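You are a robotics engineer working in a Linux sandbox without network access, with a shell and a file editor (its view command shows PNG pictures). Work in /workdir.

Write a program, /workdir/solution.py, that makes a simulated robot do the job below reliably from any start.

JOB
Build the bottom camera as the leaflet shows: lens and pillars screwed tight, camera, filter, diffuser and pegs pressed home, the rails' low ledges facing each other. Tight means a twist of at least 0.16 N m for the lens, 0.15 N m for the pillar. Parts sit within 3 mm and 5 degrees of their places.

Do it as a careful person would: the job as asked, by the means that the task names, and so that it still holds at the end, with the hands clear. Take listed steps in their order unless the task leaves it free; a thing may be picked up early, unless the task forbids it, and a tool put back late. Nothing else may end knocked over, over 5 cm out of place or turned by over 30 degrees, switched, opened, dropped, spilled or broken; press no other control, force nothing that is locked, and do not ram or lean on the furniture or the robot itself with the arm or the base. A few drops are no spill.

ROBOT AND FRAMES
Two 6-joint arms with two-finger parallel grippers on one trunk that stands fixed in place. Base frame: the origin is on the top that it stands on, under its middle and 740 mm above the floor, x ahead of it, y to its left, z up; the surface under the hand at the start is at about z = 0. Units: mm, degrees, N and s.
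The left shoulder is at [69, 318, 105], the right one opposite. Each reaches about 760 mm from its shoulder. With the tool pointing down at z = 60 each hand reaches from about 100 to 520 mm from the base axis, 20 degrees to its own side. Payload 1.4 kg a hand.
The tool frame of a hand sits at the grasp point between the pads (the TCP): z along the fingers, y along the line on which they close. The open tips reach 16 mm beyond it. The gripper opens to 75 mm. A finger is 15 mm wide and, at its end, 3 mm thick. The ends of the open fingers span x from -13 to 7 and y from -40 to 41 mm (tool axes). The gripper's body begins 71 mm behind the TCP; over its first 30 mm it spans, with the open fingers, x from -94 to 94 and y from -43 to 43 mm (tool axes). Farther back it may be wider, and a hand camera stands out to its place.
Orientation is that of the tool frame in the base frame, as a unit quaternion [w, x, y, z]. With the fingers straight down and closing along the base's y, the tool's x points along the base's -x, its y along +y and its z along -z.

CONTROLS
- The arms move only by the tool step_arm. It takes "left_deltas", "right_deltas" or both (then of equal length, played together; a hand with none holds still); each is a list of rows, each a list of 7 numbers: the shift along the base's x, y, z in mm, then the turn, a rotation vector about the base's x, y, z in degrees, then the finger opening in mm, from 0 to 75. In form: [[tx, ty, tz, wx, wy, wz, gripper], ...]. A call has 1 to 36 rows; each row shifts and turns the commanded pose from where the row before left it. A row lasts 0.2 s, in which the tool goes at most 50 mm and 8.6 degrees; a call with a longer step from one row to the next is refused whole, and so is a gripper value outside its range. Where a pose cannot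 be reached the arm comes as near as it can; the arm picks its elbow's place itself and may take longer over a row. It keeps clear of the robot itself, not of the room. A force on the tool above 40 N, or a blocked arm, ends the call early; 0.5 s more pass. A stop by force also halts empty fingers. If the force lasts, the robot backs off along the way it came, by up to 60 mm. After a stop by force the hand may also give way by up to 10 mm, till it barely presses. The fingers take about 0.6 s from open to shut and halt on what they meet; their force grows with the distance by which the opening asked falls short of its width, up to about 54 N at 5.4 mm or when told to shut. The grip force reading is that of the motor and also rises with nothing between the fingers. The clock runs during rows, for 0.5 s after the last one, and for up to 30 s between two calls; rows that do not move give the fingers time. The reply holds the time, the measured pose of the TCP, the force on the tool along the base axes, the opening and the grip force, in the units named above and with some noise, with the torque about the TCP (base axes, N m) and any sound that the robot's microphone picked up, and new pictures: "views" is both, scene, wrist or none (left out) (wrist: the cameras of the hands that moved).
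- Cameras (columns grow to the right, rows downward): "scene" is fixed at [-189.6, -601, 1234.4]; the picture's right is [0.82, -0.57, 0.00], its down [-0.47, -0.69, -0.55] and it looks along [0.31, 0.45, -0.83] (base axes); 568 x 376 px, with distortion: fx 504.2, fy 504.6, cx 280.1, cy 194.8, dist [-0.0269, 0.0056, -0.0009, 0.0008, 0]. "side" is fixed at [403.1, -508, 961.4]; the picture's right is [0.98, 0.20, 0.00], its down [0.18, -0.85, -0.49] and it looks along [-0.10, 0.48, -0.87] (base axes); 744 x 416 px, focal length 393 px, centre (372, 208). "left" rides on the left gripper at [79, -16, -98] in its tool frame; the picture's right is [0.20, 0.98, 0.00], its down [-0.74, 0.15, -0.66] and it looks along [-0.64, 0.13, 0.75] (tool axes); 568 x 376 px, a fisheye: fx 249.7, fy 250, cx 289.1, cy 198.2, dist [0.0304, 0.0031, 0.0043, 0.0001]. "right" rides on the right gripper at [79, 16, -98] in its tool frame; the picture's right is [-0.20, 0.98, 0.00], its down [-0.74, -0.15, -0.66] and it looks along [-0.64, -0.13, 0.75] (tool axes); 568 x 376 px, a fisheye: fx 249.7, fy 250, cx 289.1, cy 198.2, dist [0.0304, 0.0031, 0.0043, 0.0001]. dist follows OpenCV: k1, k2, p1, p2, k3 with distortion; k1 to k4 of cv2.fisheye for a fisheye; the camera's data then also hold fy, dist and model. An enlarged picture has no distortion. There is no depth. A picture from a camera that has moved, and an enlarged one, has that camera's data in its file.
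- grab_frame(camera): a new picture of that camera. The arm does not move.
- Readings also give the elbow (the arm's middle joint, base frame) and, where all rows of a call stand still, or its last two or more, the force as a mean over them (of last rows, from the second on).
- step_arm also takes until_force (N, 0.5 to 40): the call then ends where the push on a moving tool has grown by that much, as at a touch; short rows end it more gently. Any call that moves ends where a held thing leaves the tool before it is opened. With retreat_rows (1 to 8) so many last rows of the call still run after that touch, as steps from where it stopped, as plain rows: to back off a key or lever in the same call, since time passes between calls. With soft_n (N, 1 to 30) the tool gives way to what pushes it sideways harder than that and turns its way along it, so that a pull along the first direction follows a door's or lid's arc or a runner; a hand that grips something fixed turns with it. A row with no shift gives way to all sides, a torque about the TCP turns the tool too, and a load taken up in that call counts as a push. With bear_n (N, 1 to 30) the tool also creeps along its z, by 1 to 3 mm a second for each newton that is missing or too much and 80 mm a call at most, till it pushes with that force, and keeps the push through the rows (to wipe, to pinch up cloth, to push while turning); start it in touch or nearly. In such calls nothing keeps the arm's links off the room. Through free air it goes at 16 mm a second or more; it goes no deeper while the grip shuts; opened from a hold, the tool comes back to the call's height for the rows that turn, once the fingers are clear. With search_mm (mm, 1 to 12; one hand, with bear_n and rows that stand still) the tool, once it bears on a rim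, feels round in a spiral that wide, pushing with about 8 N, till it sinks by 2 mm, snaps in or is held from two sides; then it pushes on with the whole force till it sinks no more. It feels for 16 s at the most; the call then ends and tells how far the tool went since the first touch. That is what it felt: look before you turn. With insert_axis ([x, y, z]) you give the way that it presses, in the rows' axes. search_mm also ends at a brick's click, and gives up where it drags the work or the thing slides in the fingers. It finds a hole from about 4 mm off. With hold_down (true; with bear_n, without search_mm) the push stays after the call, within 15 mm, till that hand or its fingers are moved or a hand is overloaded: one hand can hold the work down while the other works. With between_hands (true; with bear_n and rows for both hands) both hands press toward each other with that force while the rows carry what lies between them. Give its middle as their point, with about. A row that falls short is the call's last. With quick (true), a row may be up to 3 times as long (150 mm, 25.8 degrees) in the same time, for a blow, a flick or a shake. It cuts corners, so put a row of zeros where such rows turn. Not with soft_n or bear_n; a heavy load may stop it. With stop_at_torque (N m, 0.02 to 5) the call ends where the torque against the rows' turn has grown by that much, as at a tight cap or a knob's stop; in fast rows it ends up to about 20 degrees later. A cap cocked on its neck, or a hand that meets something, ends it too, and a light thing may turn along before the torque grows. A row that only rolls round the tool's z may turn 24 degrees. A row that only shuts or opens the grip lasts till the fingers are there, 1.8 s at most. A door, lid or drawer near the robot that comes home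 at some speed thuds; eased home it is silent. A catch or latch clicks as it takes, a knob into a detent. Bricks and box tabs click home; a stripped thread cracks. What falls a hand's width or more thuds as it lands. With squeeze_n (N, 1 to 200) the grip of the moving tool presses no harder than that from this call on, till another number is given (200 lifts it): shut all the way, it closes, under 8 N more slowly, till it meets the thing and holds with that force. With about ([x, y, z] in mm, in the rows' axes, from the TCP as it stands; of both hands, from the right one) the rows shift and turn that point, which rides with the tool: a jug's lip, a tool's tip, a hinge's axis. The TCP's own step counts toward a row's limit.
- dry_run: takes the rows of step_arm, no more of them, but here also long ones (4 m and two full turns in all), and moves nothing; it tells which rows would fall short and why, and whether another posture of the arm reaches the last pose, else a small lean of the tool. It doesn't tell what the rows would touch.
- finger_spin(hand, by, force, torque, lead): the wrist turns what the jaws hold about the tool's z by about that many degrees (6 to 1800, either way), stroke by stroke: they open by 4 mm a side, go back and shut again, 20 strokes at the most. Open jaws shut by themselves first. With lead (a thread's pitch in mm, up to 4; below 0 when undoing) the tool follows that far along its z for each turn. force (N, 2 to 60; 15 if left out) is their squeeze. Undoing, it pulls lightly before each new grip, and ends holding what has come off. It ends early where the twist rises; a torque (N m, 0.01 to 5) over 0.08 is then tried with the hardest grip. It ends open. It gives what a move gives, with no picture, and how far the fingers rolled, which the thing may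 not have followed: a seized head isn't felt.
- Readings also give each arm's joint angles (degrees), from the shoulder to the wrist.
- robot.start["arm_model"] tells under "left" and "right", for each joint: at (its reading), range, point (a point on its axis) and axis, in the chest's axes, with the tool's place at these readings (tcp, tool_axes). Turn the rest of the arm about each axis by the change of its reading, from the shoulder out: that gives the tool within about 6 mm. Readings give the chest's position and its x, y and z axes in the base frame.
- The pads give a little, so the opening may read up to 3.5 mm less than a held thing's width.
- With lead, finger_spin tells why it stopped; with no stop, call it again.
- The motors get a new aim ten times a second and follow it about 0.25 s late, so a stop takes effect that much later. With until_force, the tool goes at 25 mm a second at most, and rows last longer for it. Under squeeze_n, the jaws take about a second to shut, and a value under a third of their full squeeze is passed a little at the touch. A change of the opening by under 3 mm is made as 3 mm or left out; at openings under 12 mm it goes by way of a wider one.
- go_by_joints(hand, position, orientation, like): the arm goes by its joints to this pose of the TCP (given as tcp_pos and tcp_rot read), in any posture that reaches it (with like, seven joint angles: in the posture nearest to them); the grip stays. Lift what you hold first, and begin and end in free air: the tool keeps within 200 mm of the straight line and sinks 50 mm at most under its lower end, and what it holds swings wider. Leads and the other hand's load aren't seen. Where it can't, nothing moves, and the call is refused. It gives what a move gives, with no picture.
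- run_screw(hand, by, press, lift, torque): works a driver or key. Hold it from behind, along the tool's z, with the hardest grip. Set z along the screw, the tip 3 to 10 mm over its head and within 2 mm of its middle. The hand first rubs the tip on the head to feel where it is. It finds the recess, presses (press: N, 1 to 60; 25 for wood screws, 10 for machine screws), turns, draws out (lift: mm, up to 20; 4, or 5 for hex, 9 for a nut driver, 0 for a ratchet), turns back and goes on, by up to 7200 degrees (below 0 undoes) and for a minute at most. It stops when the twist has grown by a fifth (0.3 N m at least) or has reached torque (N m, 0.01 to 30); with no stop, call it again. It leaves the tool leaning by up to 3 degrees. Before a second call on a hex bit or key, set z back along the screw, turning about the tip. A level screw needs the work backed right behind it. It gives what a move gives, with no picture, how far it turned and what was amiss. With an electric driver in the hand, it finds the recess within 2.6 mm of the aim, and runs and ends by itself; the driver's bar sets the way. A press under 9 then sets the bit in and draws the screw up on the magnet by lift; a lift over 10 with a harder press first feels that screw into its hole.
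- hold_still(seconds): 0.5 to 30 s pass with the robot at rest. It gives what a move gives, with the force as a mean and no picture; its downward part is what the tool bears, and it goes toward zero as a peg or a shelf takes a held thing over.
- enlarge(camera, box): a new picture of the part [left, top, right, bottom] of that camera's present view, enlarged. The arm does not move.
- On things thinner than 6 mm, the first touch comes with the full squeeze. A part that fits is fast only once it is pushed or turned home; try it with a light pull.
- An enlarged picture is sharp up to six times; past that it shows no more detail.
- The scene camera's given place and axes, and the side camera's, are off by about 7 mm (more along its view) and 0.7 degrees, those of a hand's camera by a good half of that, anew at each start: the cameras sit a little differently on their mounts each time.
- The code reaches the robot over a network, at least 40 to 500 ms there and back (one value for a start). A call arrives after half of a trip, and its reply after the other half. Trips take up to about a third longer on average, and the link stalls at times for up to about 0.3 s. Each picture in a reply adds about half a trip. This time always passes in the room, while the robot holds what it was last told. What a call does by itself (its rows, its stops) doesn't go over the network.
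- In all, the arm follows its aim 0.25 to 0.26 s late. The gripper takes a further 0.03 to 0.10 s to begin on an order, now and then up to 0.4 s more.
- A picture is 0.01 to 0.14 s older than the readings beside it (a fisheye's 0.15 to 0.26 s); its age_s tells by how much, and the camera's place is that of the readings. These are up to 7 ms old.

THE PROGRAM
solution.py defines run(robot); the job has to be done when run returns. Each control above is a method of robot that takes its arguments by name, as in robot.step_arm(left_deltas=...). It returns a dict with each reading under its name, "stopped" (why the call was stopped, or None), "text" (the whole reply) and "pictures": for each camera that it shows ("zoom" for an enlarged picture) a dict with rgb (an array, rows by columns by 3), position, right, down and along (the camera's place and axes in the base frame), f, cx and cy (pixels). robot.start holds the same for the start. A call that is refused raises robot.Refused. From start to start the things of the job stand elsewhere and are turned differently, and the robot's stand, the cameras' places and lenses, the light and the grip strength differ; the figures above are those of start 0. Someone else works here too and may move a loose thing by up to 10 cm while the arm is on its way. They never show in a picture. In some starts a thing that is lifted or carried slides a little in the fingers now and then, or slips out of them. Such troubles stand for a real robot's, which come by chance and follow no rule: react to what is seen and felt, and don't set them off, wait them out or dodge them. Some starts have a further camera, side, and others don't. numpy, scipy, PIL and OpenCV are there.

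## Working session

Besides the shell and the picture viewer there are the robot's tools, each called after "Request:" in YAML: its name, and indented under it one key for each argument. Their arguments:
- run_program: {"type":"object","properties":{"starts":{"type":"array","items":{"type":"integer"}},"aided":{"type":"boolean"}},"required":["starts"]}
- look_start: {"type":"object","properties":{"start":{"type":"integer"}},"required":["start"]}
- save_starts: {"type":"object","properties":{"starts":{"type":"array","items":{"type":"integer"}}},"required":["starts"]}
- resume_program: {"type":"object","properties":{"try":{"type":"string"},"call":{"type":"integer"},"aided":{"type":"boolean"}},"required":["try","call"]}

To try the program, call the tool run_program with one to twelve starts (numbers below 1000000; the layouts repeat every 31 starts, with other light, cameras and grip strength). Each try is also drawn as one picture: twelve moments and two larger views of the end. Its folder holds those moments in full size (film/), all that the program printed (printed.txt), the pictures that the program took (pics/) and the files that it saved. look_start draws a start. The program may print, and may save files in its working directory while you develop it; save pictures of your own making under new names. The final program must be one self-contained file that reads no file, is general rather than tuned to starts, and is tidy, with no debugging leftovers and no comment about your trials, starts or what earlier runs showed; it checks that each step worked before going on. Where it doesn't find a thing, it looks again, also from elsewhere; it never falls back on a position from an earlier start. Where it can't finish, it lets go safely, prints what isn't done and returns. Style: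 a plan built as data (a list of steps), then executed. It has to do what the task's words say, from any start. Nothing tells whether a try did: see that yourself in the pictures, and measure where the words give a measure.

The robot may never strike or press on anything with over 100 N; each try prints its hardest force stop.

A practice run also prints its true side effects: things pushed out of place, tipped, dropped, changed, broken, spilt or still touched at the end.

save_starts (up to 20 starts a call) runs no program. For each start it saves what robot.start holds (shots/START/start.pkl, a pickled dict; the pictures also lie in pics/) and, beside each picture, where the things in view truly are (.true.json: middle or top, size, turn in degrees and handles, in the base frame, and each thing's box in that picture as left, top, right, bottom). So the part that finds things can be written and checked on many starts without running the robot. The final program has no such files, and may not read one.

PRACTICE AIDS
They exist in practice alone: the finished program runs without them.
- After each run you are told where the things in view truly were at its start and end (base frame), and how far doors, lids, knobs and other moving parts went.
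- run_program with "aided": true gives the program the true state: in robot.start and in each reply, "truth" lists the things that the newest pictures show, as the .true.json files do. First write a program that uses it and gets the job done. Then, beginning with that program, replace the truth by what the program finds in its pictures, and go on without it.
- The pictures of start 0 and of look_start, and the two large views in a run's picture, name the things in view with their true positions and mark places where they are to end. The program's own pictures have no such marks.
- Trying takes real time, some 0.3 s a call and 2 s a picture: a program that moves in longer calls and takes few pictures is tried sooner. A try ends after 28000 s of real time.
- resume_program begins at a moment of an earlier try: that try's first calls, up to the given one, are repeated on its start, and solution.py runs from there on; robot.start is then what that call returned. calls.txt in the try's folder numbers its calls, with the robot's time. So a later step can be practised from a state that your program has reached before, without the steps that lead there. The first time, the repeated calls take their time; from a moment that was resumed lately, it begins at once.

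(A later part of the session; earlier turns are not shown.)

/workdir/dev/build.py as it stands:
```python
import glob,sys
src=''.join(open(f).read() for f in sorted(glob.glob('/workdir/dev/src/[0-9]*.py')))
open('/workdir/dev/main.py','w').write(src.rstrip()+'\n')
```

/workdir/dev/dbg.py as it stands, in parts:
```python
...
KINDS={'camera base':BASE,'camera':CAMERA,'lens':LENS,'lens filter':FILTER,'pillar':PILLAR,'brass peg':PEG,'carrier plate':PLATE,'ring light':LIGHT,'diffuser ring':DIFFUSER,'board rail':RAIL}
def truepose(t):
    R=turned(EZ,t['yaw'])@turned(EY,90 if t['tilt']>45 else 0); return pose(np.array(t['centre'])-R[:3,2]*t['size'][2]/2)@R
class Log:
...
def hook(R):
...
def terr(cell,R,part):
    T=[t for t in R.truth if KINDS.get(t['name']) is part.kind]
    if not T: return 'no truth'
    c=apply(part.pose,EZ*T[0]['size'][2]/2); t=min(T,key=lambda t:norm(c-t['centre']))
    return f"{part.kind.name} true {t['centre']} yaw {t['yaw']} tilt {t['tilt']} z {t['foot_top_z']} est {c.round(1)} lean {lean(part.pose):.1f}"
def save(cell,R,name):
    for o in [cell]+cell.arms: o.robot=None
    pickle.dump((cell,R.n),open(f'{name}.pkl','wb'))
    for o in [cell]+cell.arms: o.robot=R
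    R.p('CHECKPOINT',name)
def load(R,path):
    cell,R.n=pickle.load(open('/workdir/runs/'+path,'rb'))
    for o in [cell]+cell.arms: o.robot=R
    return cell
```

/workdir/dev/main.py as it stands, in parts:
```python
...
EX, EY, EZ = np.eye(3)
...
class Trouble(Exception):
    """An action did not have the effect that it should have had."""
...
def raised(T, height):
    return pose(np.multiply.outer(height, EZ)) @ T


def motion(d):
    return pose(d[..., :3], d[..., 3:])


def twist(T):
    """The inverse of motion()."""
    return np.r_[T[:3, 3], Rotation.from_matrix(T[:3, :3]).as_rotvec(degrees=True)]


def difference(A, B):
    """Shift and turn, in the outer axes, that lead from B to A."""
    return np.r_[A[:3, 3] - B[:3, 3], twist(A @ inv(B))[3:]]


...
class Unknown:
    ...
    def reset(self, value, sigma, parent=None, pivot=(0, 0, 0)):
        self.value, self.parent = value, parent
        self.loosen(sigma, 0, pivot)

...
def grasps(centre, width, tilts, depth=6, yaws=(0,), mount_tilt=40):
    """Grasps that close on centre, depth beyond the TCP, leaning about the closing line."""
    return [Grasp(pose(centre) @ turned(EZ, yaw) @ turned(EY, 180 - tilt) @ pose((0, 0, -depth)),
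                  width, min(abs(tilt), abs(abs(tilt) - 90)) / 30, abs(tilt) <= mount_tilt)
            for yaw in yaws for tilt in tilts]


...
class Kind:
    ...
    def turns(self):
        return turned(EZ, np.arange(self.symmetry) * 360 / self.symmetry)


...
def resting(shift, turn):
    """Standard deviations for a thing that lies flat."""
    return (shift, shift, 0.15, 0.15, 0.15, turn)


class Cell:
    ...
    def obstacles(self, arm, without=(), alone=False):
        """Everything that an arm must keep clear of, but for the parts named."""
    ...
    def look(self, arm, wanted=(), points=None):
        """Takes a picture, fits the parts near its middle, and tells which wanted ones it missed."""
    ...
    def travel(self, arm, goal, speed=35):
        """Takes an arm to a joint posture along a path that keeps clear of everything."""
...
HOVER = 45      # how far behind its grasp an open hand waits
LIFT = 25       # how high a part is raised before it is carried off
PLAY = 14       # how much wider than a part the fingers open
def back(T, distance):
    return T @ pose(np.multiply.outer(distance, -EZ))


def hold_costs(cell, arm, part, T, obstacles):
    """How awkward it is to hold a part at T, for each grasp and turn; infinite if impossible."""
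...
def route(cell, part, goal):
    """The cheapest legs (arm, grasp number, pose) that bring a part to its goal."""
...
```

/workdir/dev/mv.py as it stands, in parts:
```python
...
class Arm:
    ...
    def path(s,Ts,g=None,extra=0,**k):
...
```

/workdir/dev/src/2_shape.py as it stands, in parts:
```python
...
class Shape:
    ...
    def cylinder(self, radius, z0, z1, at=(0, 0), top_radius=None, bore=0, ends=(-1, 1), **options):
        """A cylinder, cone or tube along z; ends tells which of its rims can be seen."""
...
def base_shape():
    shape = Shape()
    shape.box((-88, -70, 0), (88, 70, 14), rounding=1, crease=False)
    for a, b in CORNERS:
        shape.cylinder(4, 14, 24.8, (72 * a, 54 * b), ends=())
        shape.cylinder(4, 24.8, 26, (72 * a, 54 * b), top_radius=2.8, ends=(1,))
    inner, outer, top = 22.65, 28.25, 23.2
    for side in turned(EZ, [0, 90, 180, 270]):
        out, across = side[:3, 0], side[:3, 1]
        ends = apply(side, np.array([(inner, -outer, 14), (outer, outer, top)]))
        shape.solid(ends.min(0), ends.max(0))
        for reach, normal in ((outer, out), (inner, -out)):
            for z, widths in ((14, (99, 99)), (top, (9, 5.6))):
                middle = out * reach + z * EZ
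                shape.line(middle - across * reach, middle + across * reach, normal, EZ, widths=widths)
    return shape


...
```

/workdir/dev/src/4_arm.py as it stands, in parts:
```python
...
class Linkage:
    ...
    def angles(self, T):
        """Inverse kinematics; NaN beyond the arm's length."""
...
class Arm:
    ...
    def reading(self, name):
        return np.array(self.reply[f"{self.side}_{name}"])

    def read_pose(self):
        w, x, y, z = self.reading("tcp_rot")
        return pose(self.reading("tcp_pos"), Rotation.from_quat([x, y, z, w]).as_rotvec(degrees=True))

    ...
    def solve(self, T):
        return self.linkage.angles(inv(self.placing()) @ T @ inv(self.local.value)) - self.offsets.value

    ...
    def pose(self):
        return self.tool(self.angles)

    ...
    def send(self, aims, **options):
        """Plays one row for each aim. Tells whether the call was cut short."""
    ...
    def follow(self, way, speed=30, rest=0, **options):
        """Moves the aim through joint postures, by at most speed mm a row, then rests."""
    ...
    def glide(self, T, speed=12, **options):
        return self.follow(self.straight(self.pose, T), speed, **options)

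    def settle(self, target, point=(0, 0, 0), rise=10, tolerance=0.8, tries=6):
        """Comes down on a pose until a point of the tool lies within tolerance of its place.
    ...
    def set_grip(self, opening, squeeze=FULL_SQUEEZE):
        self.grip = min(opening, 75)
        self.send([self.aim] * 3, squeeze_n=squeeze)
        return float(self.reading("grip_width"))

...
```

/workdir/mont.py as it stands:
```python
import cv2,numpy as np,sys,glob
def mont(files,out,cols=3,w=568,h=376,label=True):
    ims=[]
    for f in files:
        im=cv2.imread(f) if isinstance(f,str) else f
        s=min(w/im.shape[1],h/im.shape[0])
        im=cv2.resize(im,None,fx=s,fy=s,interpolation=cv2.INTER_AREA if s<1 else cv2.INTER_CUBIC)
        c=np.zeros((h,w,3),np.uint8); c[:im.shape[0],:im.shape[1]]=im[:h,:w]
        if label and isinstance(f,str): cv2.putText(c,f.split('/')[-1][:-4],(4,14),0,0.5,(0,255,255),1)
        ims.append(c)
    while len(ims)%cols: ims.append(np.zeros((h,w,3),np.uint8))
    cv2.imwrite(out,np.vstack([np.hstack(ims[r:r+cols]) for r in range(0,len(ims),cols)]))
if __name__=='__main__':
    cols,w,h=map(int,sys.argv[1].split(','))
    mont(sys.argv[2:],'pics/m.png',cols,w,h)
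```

```bash
cd /workdir; python - <<'E'
p='dev/src/2_shape.py'; s=open(p).read()
s=s.replace("""        shape.cylinder(4, 14, 24.8, (72 * a, 54 * b), ends=())
        shape.cylinder(4, 24.8, 26, (72 * a, 54 * b), top_radius=2.8, ends=(1,))
""","""        shape.cylinder(4, 14, 25.7, (72.2 * a, 54.2 * b), ends=(1,))
""").replace("(88, 70, 14), rounding=1,","(88, 70, 14), rounding=1.4,")
open(p,'w').write(s)
E
cat > dev/src/8_hand.py <<'E'
# ---------------------------------------------------------------- handling

def take_turn(cell, arm, part, number, T):
    """Of the poses that look the same as T, the one that is easiest to hold by a given grasp."""
    costs = hold_costs(cell, arm, part, T, cell.obstacles(arm, [part]))[number]
    if not np.isfinite(costs.min()):
        raise Trouble(f"the {part.kind.name} can't be held there")
    tools = T @ part.kind.turns @ part.kind.grasps[number].tool
    return part.kind.turns[np.argmin(costs + np.nan_to_num(np.abs(arm.solve(tools)[:, 5] - arm.angles[5])) / 200)]


def see(cell, arm, part):
    if cell.look(arm, [part]):
        raise Trouble(f"the {part.kind.name} is not where it was")


def grip(cell, arm, part, number, squeeze):
    """Brings the open hand to a part and shuts it on it."""
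    grasp = part.kind.grasps[number]
    part.value = part.value @ take_turn(cell, arm, part, number, part.pose)
    arm.set_grip(grasp.width + PLAY)
    cell.travel(arm, arm.solve(back(part.pose @ grasp.tool, HOVER)))
    see(cell, arm, part)
    arm.glide(back(part.pose @ grasp.tool, 20), rest=2)
    see(cell, arm, part)
    arm.settle(raised(part.pose @ grasp.tool, 1), (0, 0, 8), rise=6, tolerance=1.2, tries=3)
    see(cell, arm, part)
    width = arm.set_grip(0, squeeze)
    if not -5 < width - grasp.width < 3:
        raise Trouble(f"the {part.kind.name} is not between the fingers")


def pick(cell, arm, part, number, squeeze):
    grip(cell, arm, part, number, squeeze)
    tool = part.kind.grasps[number].tool
    value = motion(twist(inv(arm.pose) @ part.pose @ tool) * (1, 0, 1, 0, 1, 0)) @ inv(tool)
    part.reset(value, (1, 0.5, 1, 1, 2, 1), arm, pivot=8 * EZ - value[:3, 3])
    arm.held = part
    arm.glide(raised(arm.pose, LIFT), rest=2)
    see(cell, arm, part)


E
python dev/build.py
cat >> dev/dbg.py <<'E'
def part(cell,kind,k=0): return [p for p in cell.parts if p.kind.name==kind][k]
def resync(cell,R,p):
    T=[t for t in R.truth if KINDS.get(t['name']) is p.kind]
    t=min(T,key=lambda t:norm(p.middle-t['centre'])); p.reset(truepose(t),resting(1,1))
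def rel(cell,R,p,goal):
    R.p('   REL',p.kind.name,twist(inv(goal)@p.pose),'|',terr(cell,R,p).split(' est')[0])
def st(R,a,tag=''):
    R.p('   ST',tag,'pos',a.pose[:3,3],'aim-read',difference(a.aim,a.read_pose()),'F',a.reading('force'),'T',a.reading('wrist_torque'),'w',a.reading('grip_width'),a.reading('grasp_force'))
E
python - <<'E'
p='/workdir/dev/dbg.py'; s=open(p).read()
s=s.replace("""    for o in [cell]+cell.arms: o.robot=R
    return cell""","""    for o in [cell]+cell.arms: o.robot=R
    K={k.name:k for k in KINDS.values()}
    for p in cell.parts: p.kind=K[p.kind.name]; p.shape=p.kind.shape
    return cell""")
open(p,'w').write(s)
E
cat > solution.py <<'E'
import sys; sys.path.insert(0,'/workdir/dev')
from dbg import *
def run(robot):
    R=Log(robot); hook(R); cell=load(R,'011_start0/c1.pkl')
    base,cam=part(cell,'base'),part(cell,'camera'); cam.reset(pose((327,256,0),(0,0,32)),resting(1,1))
    goal=lambda: base.pose@pose((0,0,14))
    t=time.process_time(); legs=route(cell,cam,goal()); R.p([(a.side,n) for a,n,_ in legs],route.cost,time.process_time()-t)
    a,n,_=legs[0]
    pick(cell,a,cam,n,200); st(R,a,'picked'); R.p(terr(cell,R,cam), twist(cam.value@cam.kind.grasps[n].tool))
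    turn=take_turn(cell,a,cam,n,goal()); G=lambda h: raised(goal()@turn,h)@inv(cam.value)
    cell.travel(a,a.solve(G(35))); cell.look(a,[cam,base]); rel(cell,R,cam,goal()@turn)
    for k in range(3):
        a.settle(G(13),cam.value[:3,3]); cell.look(a,[cam,base]); rel(cell,R,cam,goal()@turn); st(R,a); R.p('sag',a.sag)
    save(cell,R,'c2')
    a.send([a.aim]*15,bear_n=8,insert_axis=[0,0,-1]); st(R,a,'bear'); cell.look(a,[cam,base]); rel(cell,R,cam,goal()@turn)
    a.send([a.aim]*5); st(R,a,'still')
E
```

```text
(no output)
```

Request:
resume_program:
  try: "011_start0"
  call: 63
  aided: true

```text
start 0: the program ran to its end; ended at 158 s after 37 calls; force stops 0; side effects: bc camera is still touched; picture: runs/012_start0/film.png
truly, at the start (base frame, mm): camera base middle [321.0, 129.0, 13.0], turned -90.0 degrees; carrier plate middle [341.0, -121.0, 22.0], turned -67.0 degrees; ring light middle [210.0, -368.0, 14.0], turned 118.0 degrees; board rail middle [193.0, 178.0, 8.0], turned -90.0 degrees; board rail middle [459.0, 91.0, 8.0], turned -78.0 degrees; camera middle [274.0, 295.0, 23.0], turned 29.0 degrees; lens middle [226.0, 567.0, 17.0], turned 123.0 degrees; lens filter middle [264.0, 483.0, 6.0], turned 12.0 degrees; pillar middle [265.0, 375.0, 13.0], turned 160.0 degrees; pillar middle [360.0, 367.0, 13.0], turned 99.0 degrees; pillar middle [73.0, 484.0, 13.0], turned -133.0 degrees; pillar middle [442.0, 599.0, 13.0], turned 156.0 degrees; diffuser ring middle [559.0, -111.0, 8.0], turned -87.0 degrees; brass peg middle [447.0, 499.0, 40.0], turned -82.0 degrees; brass peg middle [454.0, 450.0, 40.0], turned -82.0 degrees; brass peg middle [461.0, 400.0, 40.0], turned -82.0 degrees
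truly, at the end (base frame, mm): camera base middle [321.0, 129.0, 13.0], turned -90.0 degrees; carrier plate middle [341.0, -121.0, 22.0], turned -67.0 degrees; ring light middle [210.0, -368.0, 14.0], turned 118.0 degrees; board rail middle [193.0, 178.0, 8.0], turned -90.0 degrees; board rail middle [459.0, 91.0, 8.0], turned -78.0 degrees; camera middle [317.0, 132.0, 47.0], turned -1.0 degrees; lens middle [226.0, 567.0, 17.0], turned 123.0 degrees; lens filter middle [264.0, 483.0, 6.0], turned 12.0 degrees; pillar middle [265.0, 375.0, 13.0], turned 160.0 degrees; pillar middle [360.0, 367.0, 13.0], turned 99.0 degrees; pillar middle [73.0, 484.0, 13.0], turned -133.0 degrees; pillar middle [442.0, 599.0, 13.0], turned 156.0 degrees; diffuser ring middle [559.0, -111.0, 8.0], turned -87.0 degrees; brass peg middle [447.0, 499.0, 40.0], turned -82.0 degrees; brass peg middle [454.0, 450.0, 40.0], turned -82.0 degrees; brass peg middle [461.0, 400.0, 40.0], turned -82.0 degrees
```

```bash
cd /workdir; cut -c1-330 runs/012_start0/log.txt | grep -vE "obs (rail|pillar|peg|plate|filter|lens)"; ls runs/012_start0/ov
```

```text
[64 98] [('left', 0)] 2.05029984060125 0.03715151700000002
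[67 102]      obs camera OK  q0.68 n123 s1 [ 0.25  0.81 -0.32  0.22 -0.15  0.04] 0.17s
[69 105]      obs camera OK  q0.62 n122 s3 [ 0.97  0.48 -0.07  0.13 -0.19  0.08] 0.51s
[72 109]      obs camera OK  q0.63 n121 s6 [ 0.66 -1.05 -0.11  0.34 -0.31 -0.18] 0.58s
[75 114]      obs camera OK  q0.64 n111 s1 [ 0.06  0.35  0.26  0.43 -0.23 -0.62] 0.21s
[75 114]    ST picked pos [325.38 257.21  54.99] aim-read [ 3.9  -1.39  9.31  0.19 -1.87  0.43] F [-0.1  1.3 -3.3] T [-0.09 -0.01 -0.03] w 43.5 54.3
[75 114] camera true [325.0, 257.0, 46.0] yaw 32.0 tilt 1 z [23.0, 69.0] est [324.6 257.   47. ] lean 0.7 [ 0.73  0.12  0.48 -0.22 -0.51  0.53]
[77 116]      obs camera OK  q0.59 n107 s1 [-0.08  0.07 -0.01  0.13 -0.04 -0.25] 0.03s
[77 116]      obs base OK  q0.70 n207 s4 [-2.05  0.43  0.45 -0.03  0.27 -0.08] 0.43s
[77 116]    REL camera [ 3.27 15.09 31.38  1.7  -0.62 -2.89] | camera true [324.0, 144.0, 67.0] yaw -3.0 tilt 2 z [44.0, 90.0]
[84 128]      obs camera BAD q0.24 n107 s2 [ 0.02  0.05 -0.43 -0.06  0.39 -0.19] 0.03s
[84 128]      obs base OK  q0.69 n178 s3 [ 0.94 -0.58  0.19 -0.29 -0.1   0.1 ] 0.04s
[84 128]    REL camera [-3.91  3.65 13.74  0.38  0.64 -2.15] | camera true [317.0, 133.0, 48.0] yaw -2.0 tilt 2 z [25.0, 71.0]
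[84 128]    ST  pos [317.78 131.82  58.31] aim-read [  7.09 -13.99   0.92  -2.85  -2.82   4.38] F [4.2 3.5 2.4] T [-0.57  0.28 -0.46] w 43.5 53.5
[84 128] sag [-0.75  0.42  0.05  2.   -0.8  -2.  ]
[91 140]      obs camera BAD q0.30 n107 s2 [-0.17 -0.13 -0.23 -0.21  0.49 -0.01] 0.03s
[91 140]      obs base OK  q0.75 n174 s1 [ 0.21 -0.27 -0.1  -0.29 -0.06 -0.01] 0.04s
[91 140]    REL camera [-4.7   2.79 13.35  0.24  0.87 -1.58] | camera true [316.0, 132.0, 48.0] yaw -1.0 tilt 2 z [24.0, 71.0]
[91 140]    ST  pos [317.11 131.04  57.91] aim-read [  9.91 -14.45   0.67  -2.49  -3.2    3.83] F [5.4 2.  1.6] T [-0.54  0.3  -0.46] w 43.5 53.6
[91 140] sag [-0.86 -0.02  0.56  2.   -0.48 -2.  ]
[98 152]      obs camera BAD q0.30 n109 s3 [-0.1  -0.18 -0.4  -0.17  0.28 -0.09] 0.02s
[98 152]      obs base OK  q0.71 n182 s1 [ 0.12 -0.22  0.03 -0.25 -0.09  0.01] 0.02s
[98 152]    REL camera [-3.55  3.69 13.93  0.33  0.78 -1.64] | camera true [317.0, 133.0, 48.0] yaw -1.0 tilt 2 z [25.0, 71.0]
[98 152]    ST  pos [318.21 131.86  58.49] aim-read [  8.55 -14.63   0.23  -2.63  -3.15   3.93] F [4.3 2.8 2.7] T [-0.52  0.26 -0.44] w 43.5 53.5
[98 152] sag [-0.87  0.21  0.24  2.   -0.51 -2.  ]
[98 152] CHECKPOINT c2
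[99 156]    ST bear pos [317.44 131.32  57.38] aim-read [  9.35 -14.13   1.43  -2.08  -2.56   3.58] F [4.2 2.5 9.1] T [-0.31  0.31 -0.39] w 43.5 54.0
[100 156]      obs camera BAD q0.27 n108 s3 [-0.2  -0.21 -0.24 -0.19  0.44  0.05] 0.03s
[100 156]      obs base OK  q0.74 n178 s0 [ 0.11  0.02 -0.19 -0.16 -0.05  0.  ] 0.04s
[100 156]    REL camera [-3.85  2.89 13.27 -0.19  0.15 -1.28] | camera true [317.0, 132.0, 47.0] yaw -1.0 tilt 2 z [24.0, 71.0]
[101 158]    ST still pos [317.36 131.37  57.54] aim-read [  9.35 -14.23   1.43  -2.08  -2.56   3.46] F [4.7 1.9 7.8] T [-0.33  0.31 -0.4 ] w 43.5 53.8
0067.jpg
0069.jpg
0072.jpg
0075.jpg
0077.jpg
0084.jpg
0091.jpg
0098.jpg
0100.jpg
```

```bash
cd /workdir; cat runs/012_start0/calls.txt | sed -n 60,80p | cut -c1-400; python mont.py 4,450,450 runs/012_start0/ov/0072.jpg runs/012_start0/ov/0075.jpg runs/012_start0/ov/0077.jpg runs/012_start0/ov/0100.jpg
```

```text
60 92.4 s step_arm
61 92.5 s enlarge
62 97.6 s step_arm
63 97.7 s enlarge
64 99.2 s step_arm
65 102.5 s step_arm
66 102.6 s enlarge
67 104.8 s step_arm
68 105.0 s enlarge
69 107.5 s step_arm
70 109.3 s step_arm
71 109.5 s enlarge
72 111.6 s step_arm
73 113.5 s step_arm
74 113.7 s enlarge
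75 116.5 s step_arm
76 116.6 s enlarge
77 119.1 s step_arm
78 121.0 s step_arm
79 122.9 s step_arm
80 124.7 s step_arm
```

View /workdir/pics/m.png

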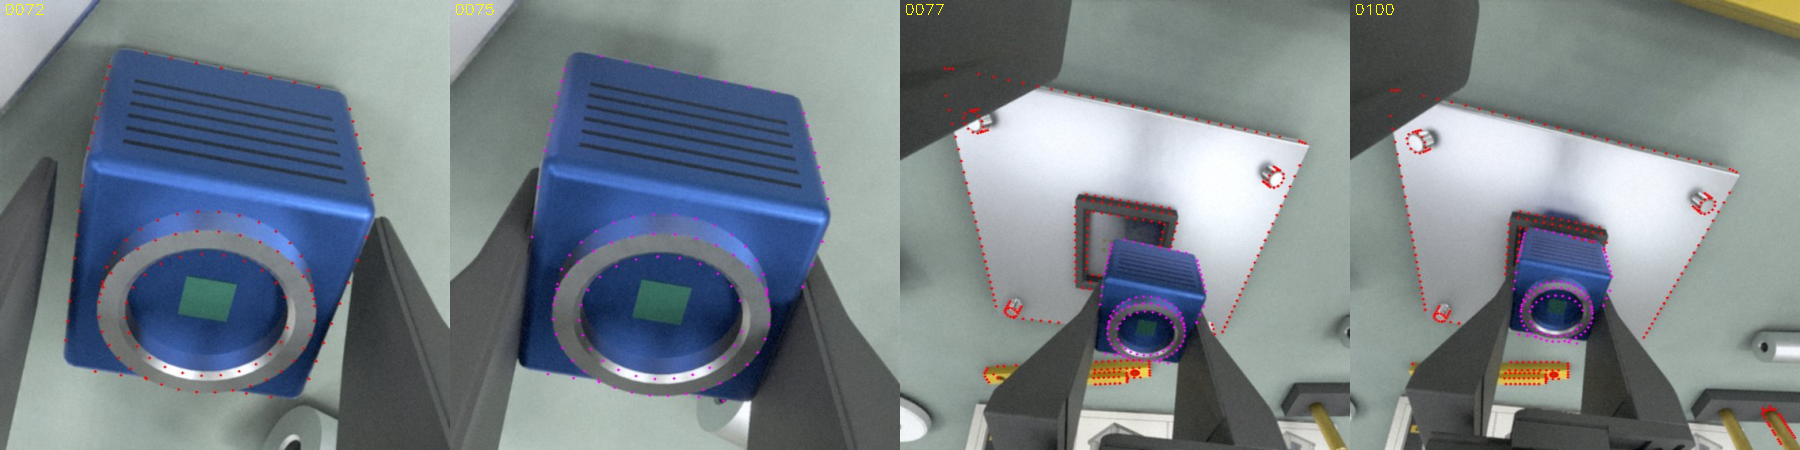

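```bash
cd /workdir; ls runs/012_start0/film; python - <<'E'
import sys; sys.path.insert(0,'dev')
from dbg import *
cell,_=pickle.load(open('runs/012_start0/c2.pkl','rb'))
for a in cell.arms: print(a.angles,a.linkage.angles(a.aim),a.linkage.low,a.linkage.high,a.linkage.lengths,a.linkage.wrist,a.linkage.shoulder)
E
```

```text
00_0s.png
01_11s.png
02_27s.png
03_39s.png
04_55s.png
05_66s.png
06_87s.png
07_98s.png
08_112s.png
09_127s.png
10_143s.png
11_158s.png
[-27.84  67.55 -79.91   6.77   0.08 -28.36] [-28.37  68.5  -80.45  10.36  -1.01 -32.7 ] [-173.01  -28.01 -161.23  -11.76  -88.   -118.01] [147.99 177.99  11.77 164.24  88.   117.99] [264.1  252.23  74.07] [ -44.1    -0.01 -166.28] [ 19.95 104.8 ]
[-60.37 109.12 -99.12  30.47  -0.11   0.26] [ -60.  110. -100.   30.    0.   -0.] [-148.    -28.   -161.25  -11.76  -88.   -118.  ] [173.   178.    11.75 164.24  88.   118.  ] [264.05 252.22  73.98] [ -44.03   -0.02 -166.32] [ 20.  104.8]
```

View /workdir/runs/012_start0/film.png

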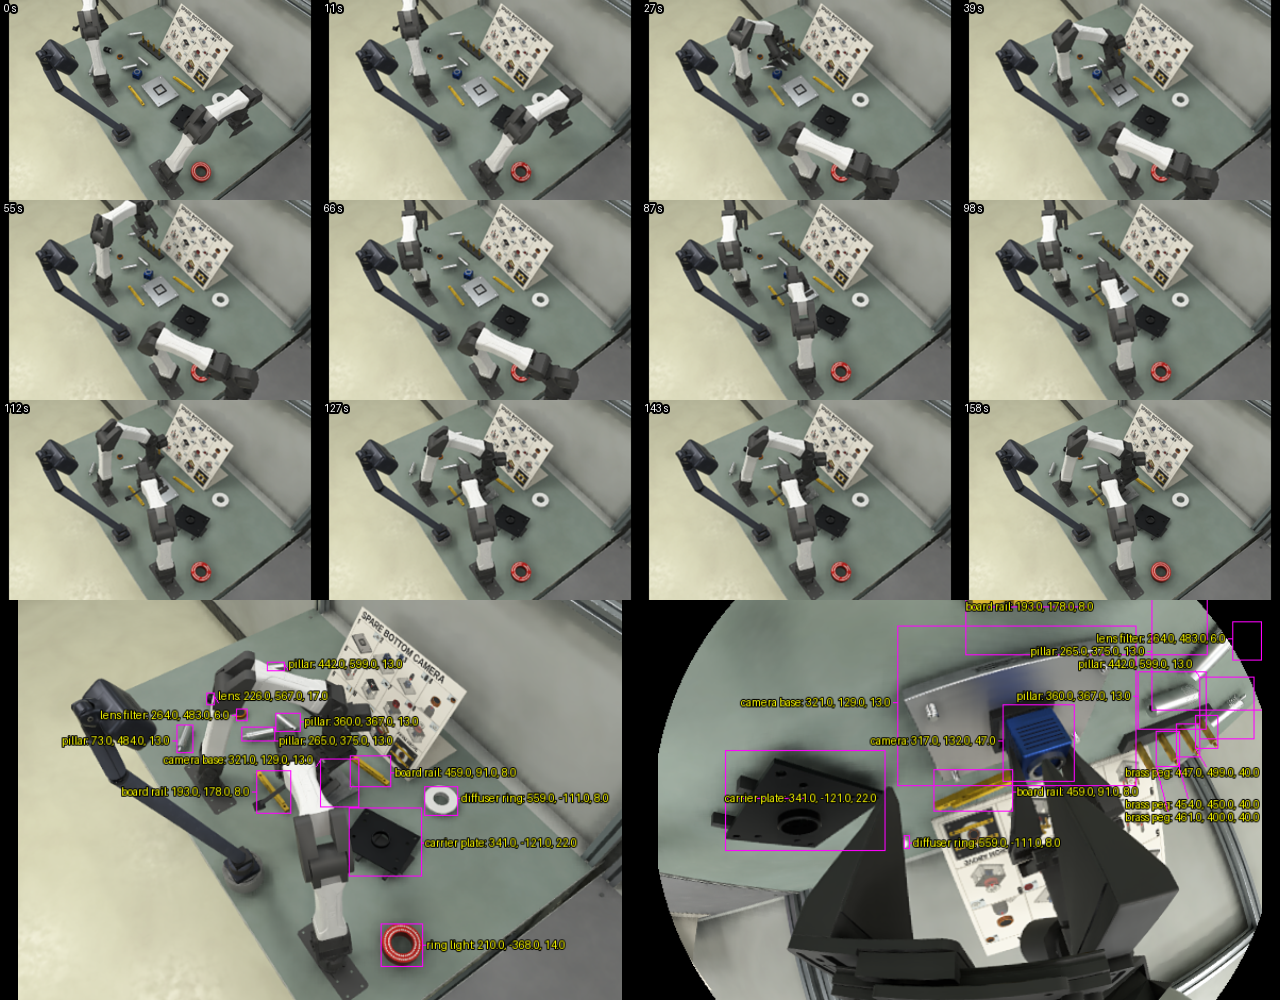

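Request:
resume_program:
  try: "011_start0"
  call: 64
  aided: true

```text
start 0: the program ran to its end; ended at 147 s after 26 calls; force stops 0; side effects: bc camera is still touched; picture: runs/013_start0/film.png
truly, at the start (base frame, mm): camera base middle [321.0, 129.0, 13.0], turned -90.0 degrees; carrier plate middle [341.0, -121.0, 22.0], turned -67.0 degrees; ring light middle [210.0, -368.0, 14.0], turned 118.0 degrees; board rail middle [193.0, 178.0, 8.0], turned -90.0 degrees; board rail middle [459.0, 91.0, 8.0], turned -78.0 degrees; camera middle [274.0, 295.0, 23.0], turned 29.0 degrees; lens middle [226.0, 567.0, 17.0], turned 123.0 degrees; lens filter middle [264.0, 483.0, 6.0], turned 12.0 degrees; pillar middle [265.0, 375.0, 13.0], turned 160.0 degrees; pillar middle [360.0, 367.0, 13.0], turned 99.0 degrees; pillar middle [73.0, 484.0, 13.0], turned -133.0 degrees; pillar middle [442.0, 599.0, 13.0], turned 156.0 degrees; diffuser ring middle [559.0, -111.0, 8.0], turned -87.0 degrees; brass peg middle [447.0, 499.0, 40.0], turned -82.0 degrees; brass peg middle [454.0, 450.0, 40.0], turned -82.0 degrees; brass peg middle [461.0, 400.0, 40.0], turned -82.0 degrees
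truly, at the end (base frame, mm): camera base middle [321.0, 129.0, 13.0], turned -90.0 degrees; carrier plate middle [341.0, -121.0, 22.0], turned -67.0 degrees; ring light middle [210.0, -368.0, 14.0], turned 118.0 degrees; board rail middle [193.0, 178.0, 8.0], turned -90.0 degrees; board rail middle [459.0, 91.0, 8.0], turned -78.0 degrees; camera middle [320.0, 129.0, 38.0], turned 1.0 degrees; lens middle [226.0, 567.0, 17.0], turned 123.0 degrees; lens filter middle [264.0, 483.0, 6.0], turned 12.0 degrees; pillar middle [265.0, 375.0, 13.0], turned 160.0 degrees; pillar middle [360.0, 367.0, 13.0], turned 99.0 degrees; pillar middle [73.0, 484.0, 13.0], turned -133.0 degrees; pillar middle [442.0, 599.0, 13.0], turned 156.0 degrees; diffuser ring middle [559.0, -111.0, 8.0], turned -87.0 degrees; brass peg middle [447.0, 499.0, 40.0], turned -82.0 degrees; brass peg middle [454.0, 450.0, 40.0], turned -82.0 degrees; brass peg middle [461.0, 400.0, 40.0], turned -82.0 degrees
```

```bash
cd /workdir; cut -c1-330 runs/013_start0/log.txt | grep -vE "obs (rail|pillar|peg|plate|filter|lens)"
```

```text
[64 105] [('left', 0)] 2.05029984060125 0.05203005999999999
[67 110]      obs camera OK  q0.69 n123 s1 [ 0.18  0.33 -0.4   0.27 -0.11 -0.17] 0.14s
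[69 112]      obs camera OK  q0.65 n122 s2 [ 0.57 -0.35 -0.25  0.19 -0.09 -0.1 ] 0.55s
[72 116]      obs camera OK  q0.60 n121 s4 [ 1.04  0.21  0.03  0.31 -0.35 -0.18] 0.59s
[75 120]      obs camera OK  q0.66 n113 s1 [ 0.   -0.08  0.11 -0.03 -0.46 -0.68] 0.29s
[75 120]    ST picked pos [323.37 255.89  54.76] aim-read [ 4.15 -1.45 10.19  0.09 -1.63  0.25] F [-0.2  1.1 -3.5] T [-0.01  0.   -0.03] w 43.5 54.1
[75 120] camera true [324.0, 256.0, 45.0] yaw 32.0 tilt 0 z [23.0, 68.0] est [323.7 256.2  46.1] lean 0.4 [-0.44  0.06  1.17  0.24 -0.24  0.58]
[77 125]      obs camera OK  q0.63 n109 s1 [ 0.06 -0.18 -0.16 -0.17 -0.05 -0.17] 0.03s
[77 125]      obs base OK  q0.73 n226 s4 [-1.53  1.22  0.05  0.08  0.28 -0.13] 0.48s
[77 125]    REL camera [ 7.83 -0.48 39.58 -0.02 -2.08 -0.48] | camera true [327.0, 129.0, 76.0] yaw 0.0 tilt 2 z [52.0, 99.0]
[83 136]      obs camera OK  q0.66 n109 s2 [-0.35 -0.18  0.12 -0.06  0.21  0.11] 0.02s
[83 136]      obs base OK  q0.71 n180 s9 [ 1.28  1.44  0.19 -0.07 -0.11  0.29] 0.02s
[83 136]    REL camera [-1.22 -1.53 12.98 -0.09  0.16 -0.37] | camera true [319.0, 128.0, 49.0] yaw 0.0 tilt 1 z [26.0, 72.0]
[83 136]    ST  pos [319.07 127.21  58.27] aim-read [-1.85  0.36  5.56 -1.1  -0.7   1.31] F [ 4.9 -3.1  0.4] T [ 0.04  0.   -0.03] w 43.5 54.3
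[83 136] sag [-0.06  0.95 -0.14 -0.35 -0.12 -0.22]
[85 138]      obs camera OK  q0.69 n109 s1 [-0.31 -0.15  0.14 -0.14  0.15  0.19] 0.03s
[85 138]      obs base OK  q0.74 n184 s1 [ 0.11 -0.    0.15 -0.17 -0.02  0.12] 0.04s
[85 138]    REL camera [-0.59  0.02 13.35 -0.3  -0.04  0.1 ] | camera true [320.0, 130.0, 49.0] yaw 0.0 tilt 0 z [27.0, 72.0]
[85 138]    ST  pos [319.63 128.87  58.62] aim-read [-1.5  -0.12  5.89 -0.94 -0.64  1.13] F [ 4.  -2.6 -1.1] T [ 0.07 -0.02 -0.05] w 43.5 54.0
[85 138] sag [-0.12  0.79  0.12 -0.59 -0.02 -0.22]
[87 141]      obs camera OK  q0.69 n109 s1 [-0.25 -0.13  0.1  -0.05  0.15  0.13] 0.03s
[87 141]      obs base OK  q0.77 n186 s3 [-0.28  0.2  -0.56 -0.16  0.03  0.08] 0.04s
[87 141]    REL camera [-0.34  0.18 13.04  0.21  0.11  0.17] | camera true [320.0, 130.0, 49.0] yaw 0.0 tilt 1 z [26.0, 72.0]
[87 141]    ST  pos [319.98 128.78  58.29] aim-read [-1.45 -0.3   6.35 -1.25 -0.67  1.05] F [ 4.4 -3.5 -0.1] T [ 0.06  0.02 -0.05] w 43.5 54.1
[87 141] sag [-0.06  0.88  0.12 -0.56 -0.19 -0.07]
[87 141] CHECKPOINT c2
[88 145]    ST bear pos [320.75 128.31  46.39] aim-read [-1.55  0.4  18.45 -0.47  0.27  0.93] F [ 4.7 -1.5  9.5] T [ 0.05  0.06 -0.05] w 43.5 53.9
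[89 145]      obs camera OK  q0.68 n99 s0 [-0.01 -0.08 -0.04 -0.02 -0.01  0.04] 0.03s
[89 145]      obs base OK  q0.71 n190 s4 [ 1.05 -0.19 -0.13 -0.11 -0.13  0.06] 0.04s
[89 145]    REL camera [ 0.4  -0.44  1.47 -0.63 -0.91  0.35] | camera true [320.0, 129.0, 38.0] yaw 1.0 tilt 1 z [15.0, 61.0]
[90 147]    ST still pos [319.89 128.57  46.38] aim-read [-1.55  0.4  18.45 -0.36  0.27  0.93] F [ 3.5 -1.9  8.4] T [ 0.09  0.03 -0.03] w 43.5 54.3
```

```bash
cd /workdir; cat > solution.py <<'E'
import sys; sys.path.insert(0,'/workdir/dev')
from dbg import *
def jac(a,q,point):
    T=a.linkage.tool(q)@pose(point); return np.array([difference(a.linkage.tool(q+.01*e)@pose(point),T) for e in np.eye(6)]).T/.01*np.array([[180/np.pi/1000]]*3+[[1]]*3)
def run(robot):
    R=Log(robot); hook(R); cell=load(R,'013_start0/c2.pkl')
    base,cam=part(cell,'base'),part(cell,'camera'); a=cell.arms[0]
    goal=base.pose@pose((0,0,14)); turn=min(cam.kind.turns,key=lambda t:norm(twist(inv(goal@t)@cam.pose)[3:])); goal=goal@turn
    G=lambda h: raised(goal,h)@inv(cam.value)
    def rep(tag):
        J=jac(a,a.angles,(0,0,0)); W=np.r_[a.reading('mean force') if 'left_mean force' in a.reply else a.reading('force'),a.reading('wrist_torque')]
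        R.p('  JJ',tag,'dq',a.linkage.angles(a.aim)-a.angles,'tau',-J.T@W,'W',W)
    rep('start')
    a.glide(G(0),speed=4,rest=2); cell.look(a,[cam,base]); rel(cell,R,cam,goal); rep('down')
    K=np.array([80,80,80,10,10,10.]); q=a.solve(G(0)); J=jac(a,q,cam.value[:3,3])
    for F in (5,10,15,20,25,30,34,0):
        a.follow([q+np.degrees(J.T@[0,0,-F,0,0,0]/K)],speed=6,rest=3); rep(F); cell.look(a,[cam,base]); rel(cell,R,cam,goal)
    for j in range(6):
        a.follow([q+np.degrees(J.T@[0,0,-10,0,0,0]/K)+4*np.eye(6)[j]],speed=6,rest=3); rep('j%d'%j)
    cell.look(a,[cam,base]); rel(cell,R,cam,goal)
    a.follow([q],speed=6,rest=3); a.set_grip(58); a.glide(back(a.pose,45),rest=2)
    cam.reset(inv(base.pose)@cam.pose,[.3]*6,base); a.held=None; cell.look(a,[cam,base]); rel(cell,R,cam,goal)
    save(cell,R,'c3')
E
```

```text
(no output)
```

Request:
resume_program:
  try: "013_start0"
  call: 87
  aided: true

```text
start 0: the program ran to its end; ended at 183 s after 29 calls; force stops 0; side effects: none; picture: runs/014_start0/film.png
truly, at the start (base frame, mm): camera base middle [321.0, 129.0, 13.0], turned -90.0 degrees; carrier plate middle [341.0, -121.0, 22.0], turned -67.0 degrees; ring light middle [210.0, -368.0, 14.0], turned 118.0 degrees; board rail middle [193.0, 178.0, 8.0], turned -90.0 degrees; board rail middle [459.0, 91.0, 8.0], turned -78.0 degrees; camera middle [274.0, 295.0, 23.0], turned 29.0 degrees; lens middle [226.0, 567.0, 17.0], turned 123.0 degrees; lens filter middle [264.0, 483.0, 6.0], turned 12.0 degrees; pillar middle [265.0, 375.0, 13.0], turned 160.0 degrees; pillar middle [360.0, 367.0, 13.0], turned 99.0 degrees; pillar middle [73.0, 484.0, 13.0], turned -133.0 degrees; pillar middle [442.0, 599.0, 13.0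], turned 156.0 degrees; diffuser ring middle [559.0, -111.0, 8.0], turned -87.0 degrees; brass peg middle [447.0, 499.0, 40.0], turned -82.0 degrees; brass peg middle [454.0, 450.0, 40.0], turned -82.0 degrees; brass peg middle [461.0, 400.0, 40.0], turned -82.0 degrees
truly, at the end (base frame, mm): camera base middle [321.0, 129.0, 13.0], turned -90.0 degrees; carrier plate middle [341.0, -121.0, 22.0], turned -67.0 degrees; ring light middle [210.0, -368.0, 14.0], turned 118.0 degrees; board rail middle [193.0, 178.0, 8.0], turned -90.0 degrees; board rail middle [459.0, 91.0, 8.0], turned -78.0 degrees; camera middle [321.0, 129.0, 37.0], turned 1.0 degrees; lens middle [226.0, 567.0, 17.0], turned 123.0 degrees; lens filter middle [264.0, 483.0, 6.0], turned 12.0 degrees; pillar middle [265.0, 375.0, 13.0], turned 160.0 degrees; pillar middle [360.0, 367.0, 13.0], turned 99.0 degrees; pillar middle [73.0, 484.0, 13.0], turned -133.0 degrees; pillar middle [442.0, 599.0, 13.0], turned 156.0 degrees; diffuser ring middle [559.0, -111.0, 8.0], turned -87.0 degrees; brass peg middle [447.0, 499.0, 40.0], turned -82.0 degrees; brass peg middle [454.0, 450.0, 40.0], turned -82.0 degrees; brass peg middle [461.0, 400.0, 40.0], turned -82.0 degrees
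```

```bash
cd /workdir; cut -c1-250 runs/014_start0/log.txt | grep -vE "obs "
```

```text
[87 141]   JJ start dq [ 0.34  1.68 -0.67  0.23 -0.74 -0.62] tau [ 0.05 -0.02 -1.25 -1.13 -0.    0.07] W [ 4.12 -2.53 -0.55  0.06  0.02 -0.05]
[89 143]    REL camera [ 0.17 -0.37  1.87 -0.44 -0.38  0.42] | camera true [321.0, 129.0, 38.0] yaw 1.0 tilt 0 z [15.0, 61.0]
[89 143]   JJ down dq [ 0.24 -0.5  -0.47 -0.04 -0.59 -0.35] tau [ 0.15 -0.44 -0.69 -0.25  0.05 -0.02] W [ 1.2  -1.06  1.37  0.05  0.02 -0.07]
[90 146]   JJ 5 dq [-0.07 -1.5  -0.32  1.23  0.56  0.15] tau [ 0.09 -0.93 -0.03  0.75  0.12 -0.01] W [-2.02  0.75  3.77  0.01  0.03  0.04]
[91 146]    REL camera [ 0.42 -0.4   1.39 -0.44 -0.47  0.4 ] | camera true [321.0, 129.0, 38.0] yaw 1.0 tilt 0 z [15.0, 60.0]
[92 148]   JJ 10 dq [-0.04 -2.41 -1.07  2.99  0.97 -0.02] tau [ 0.06 -2.29 -0.81  1.09  0.2  -0.02] W [-2.33  1.01  8.48  0.    0.02  0.05]
[93 148]    REL camera [ 0.48 -0.35  1.22 -0.42 -0.47  0.42] | camera true [321.0, 129.0, 38.0] yaw 1.0 tilt 0 z [15.0, 60.0]
[94 150]   JJ 15 dq [-0.01 -3.4  -1.72  4.69  1.49 -0.07] tau [ 0.13 -3.84 -2.19  1.    0.28 -0.06] W [-1.23  0.29 13.42  0.   -0.04 -0.01]
[95 150]    REL camera [ 0.44 -0.5   1.17 -0.46 -0.46  0.37] | camera true [321.0, 129.0, 38.0] yaw 1.0 tilt 0 z [15.0, 60.0]
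[96 152]    TEXT step_arm heard: snap
[96 152]   JJ 20 dq [-0.08 -4.23 -2.38  6.39  1.96 -0.09] tau [-0.13 -5.43 -3.01  1.41  0.39 -0.04] W [-1.68  1.27 18.73 -0.15 -0.08  0.07]
[97 152]    REL camera [ 0.5  -0.39 -0.02 -0.43 -0.33  0.43] | camera true [321.0, 129.0, 37.0] yaw 1.0 tilt 0 z [14.0, 59.0]
[98 155]   JJ 25 dq [-0.02 -5.21 -3.07  8.12  2.48 -0.23] tau [-0.08 -7.1  -3.62  1.97  0.46 -0.1 ] W [-3.54  2.23 24.1  -0.24 -0.3   0.06]
[99 155]    REL camera [ 0.37 -0.51  0.03 -0.45 -0.28  0.46] | camera true [321.0, 129.0, 37.0] yaw 1.0 tilt 0 z [14.0, 59.0]
[100 157]   JJ 30 dq [-0.04 -5.8  -3.78  9.88  2.96 -0.2 ] tau [-0.19 -8.03 -4.24  2.05  0.62 -0.1 ] W [-3.27  2.4  27.02 -0.41 -0.31  0.09]
[101 157]    REL camera [ 0.47  0.66 -1.79 -0.17  0.03  0.41] | camera true [321.0, 129.0, 37.0] yaw 1.0 tilt 0 z [14.0, 59.0]
[102 159]   JJ 34 dq [-0.04 -6.5  -3.99 11.13  3.54 -0.27] tau [-0.1  -9.12 -5.33  1.93  0.67 -0.12] W [-1.98  1.46 30.62 -0.35 -0.34  0.04]
[103 159]    REL camera [-0.25  0.87 -3.06  0.09  0.3   0.26] | camera true [321.0, 129.0, 37.0] yaw 1.0 tilt 0 z [14.0, 59.0]
[104 163]   JJ 0 dq [-0.16 -0.28  0.32 -0.44  0.3   0.01] tau [ 0.06 -0.4   0.11  0.13  0.01 -0.02] W [-1.68  0.77  0.59 -0.14 -0.31  0.01]
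[105 163]    REL camera [ 0.04 -0.4   0.8  -0.62 -0.1   0.39] | camera true [321.0, 129.0, 37.0] yaw 1.0 tilt 0 z [14.0, 59.0]
[106 166]   JJ j0 dq [ 3.01 -1.98 -1.23  3.07  2.43 -0.33] tau [ 3.58 -2.03 -1.03  0.91  0.52 -0.09] W [-5.08 -8.4   8.15  1.24 -0.32 -0.54]
[107 169]   JJ j1 dq [-0.38  1.28 -0.33  2.21  2.06 -0.4 ] tau [-0.02 -0.29 -1.43 -0.73  0.28  0.13] W [ 4.47 -2.76  1.42  0.04  0.47  0.02]
[108 171]   JJ j2 dq [-0.22 -1.54  2.11  3.66  2.01 -0.35] tau [-0.27 -0.09  2.39  1.81  0.29 -0.2 ] W [-8.34  5.79  0.31 -0.72 -0.29  0.11]
[109 173]   JJ j3 dq [-0.25 -1.73 -1.53  7.34  2.05 -0.38] tau [-0.58 -3.37 -2.63  0.56  0.2   0.07] W [ 2.67  0.11 12.49  0.05  0.4   0.11]
[110 175]   JJ j4 dq [-0.21 -1.69 -1.59  3.48  5.6  -0.32] tau [-0.09 -3.2  -2.33  0.46  0.75 -0.03] W [ 1.11 -0.41 11.11 -0.45  0.33  0.02]
[111 177]   JJ j5 dq [-0.26 -1.78 -1.47  3.44  1.84  3.39] tau [-0.49 -3.19 -2.72  0.14  0.45  0.6 ] W [ 2.26 -1.67 11.02 -0.02  0.18  0.56]
[112 177]    REL camera [-0.17 -0.64  0.05 -1.03  0.68  0.5 ] | camera true [321.0, 129.0, 37.0] yaw 1.0 tilt 0 z [14.0, 59.0]
[116 183]    REL camera [-2.93  2.36 47.32 -0.41  0.71  0.65] | camera true [321.0, 129.0, 37.0] yaw 1.0 tilt 0 z [14.0, 59.0]
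[116 183] CHECKPOINT c3
```

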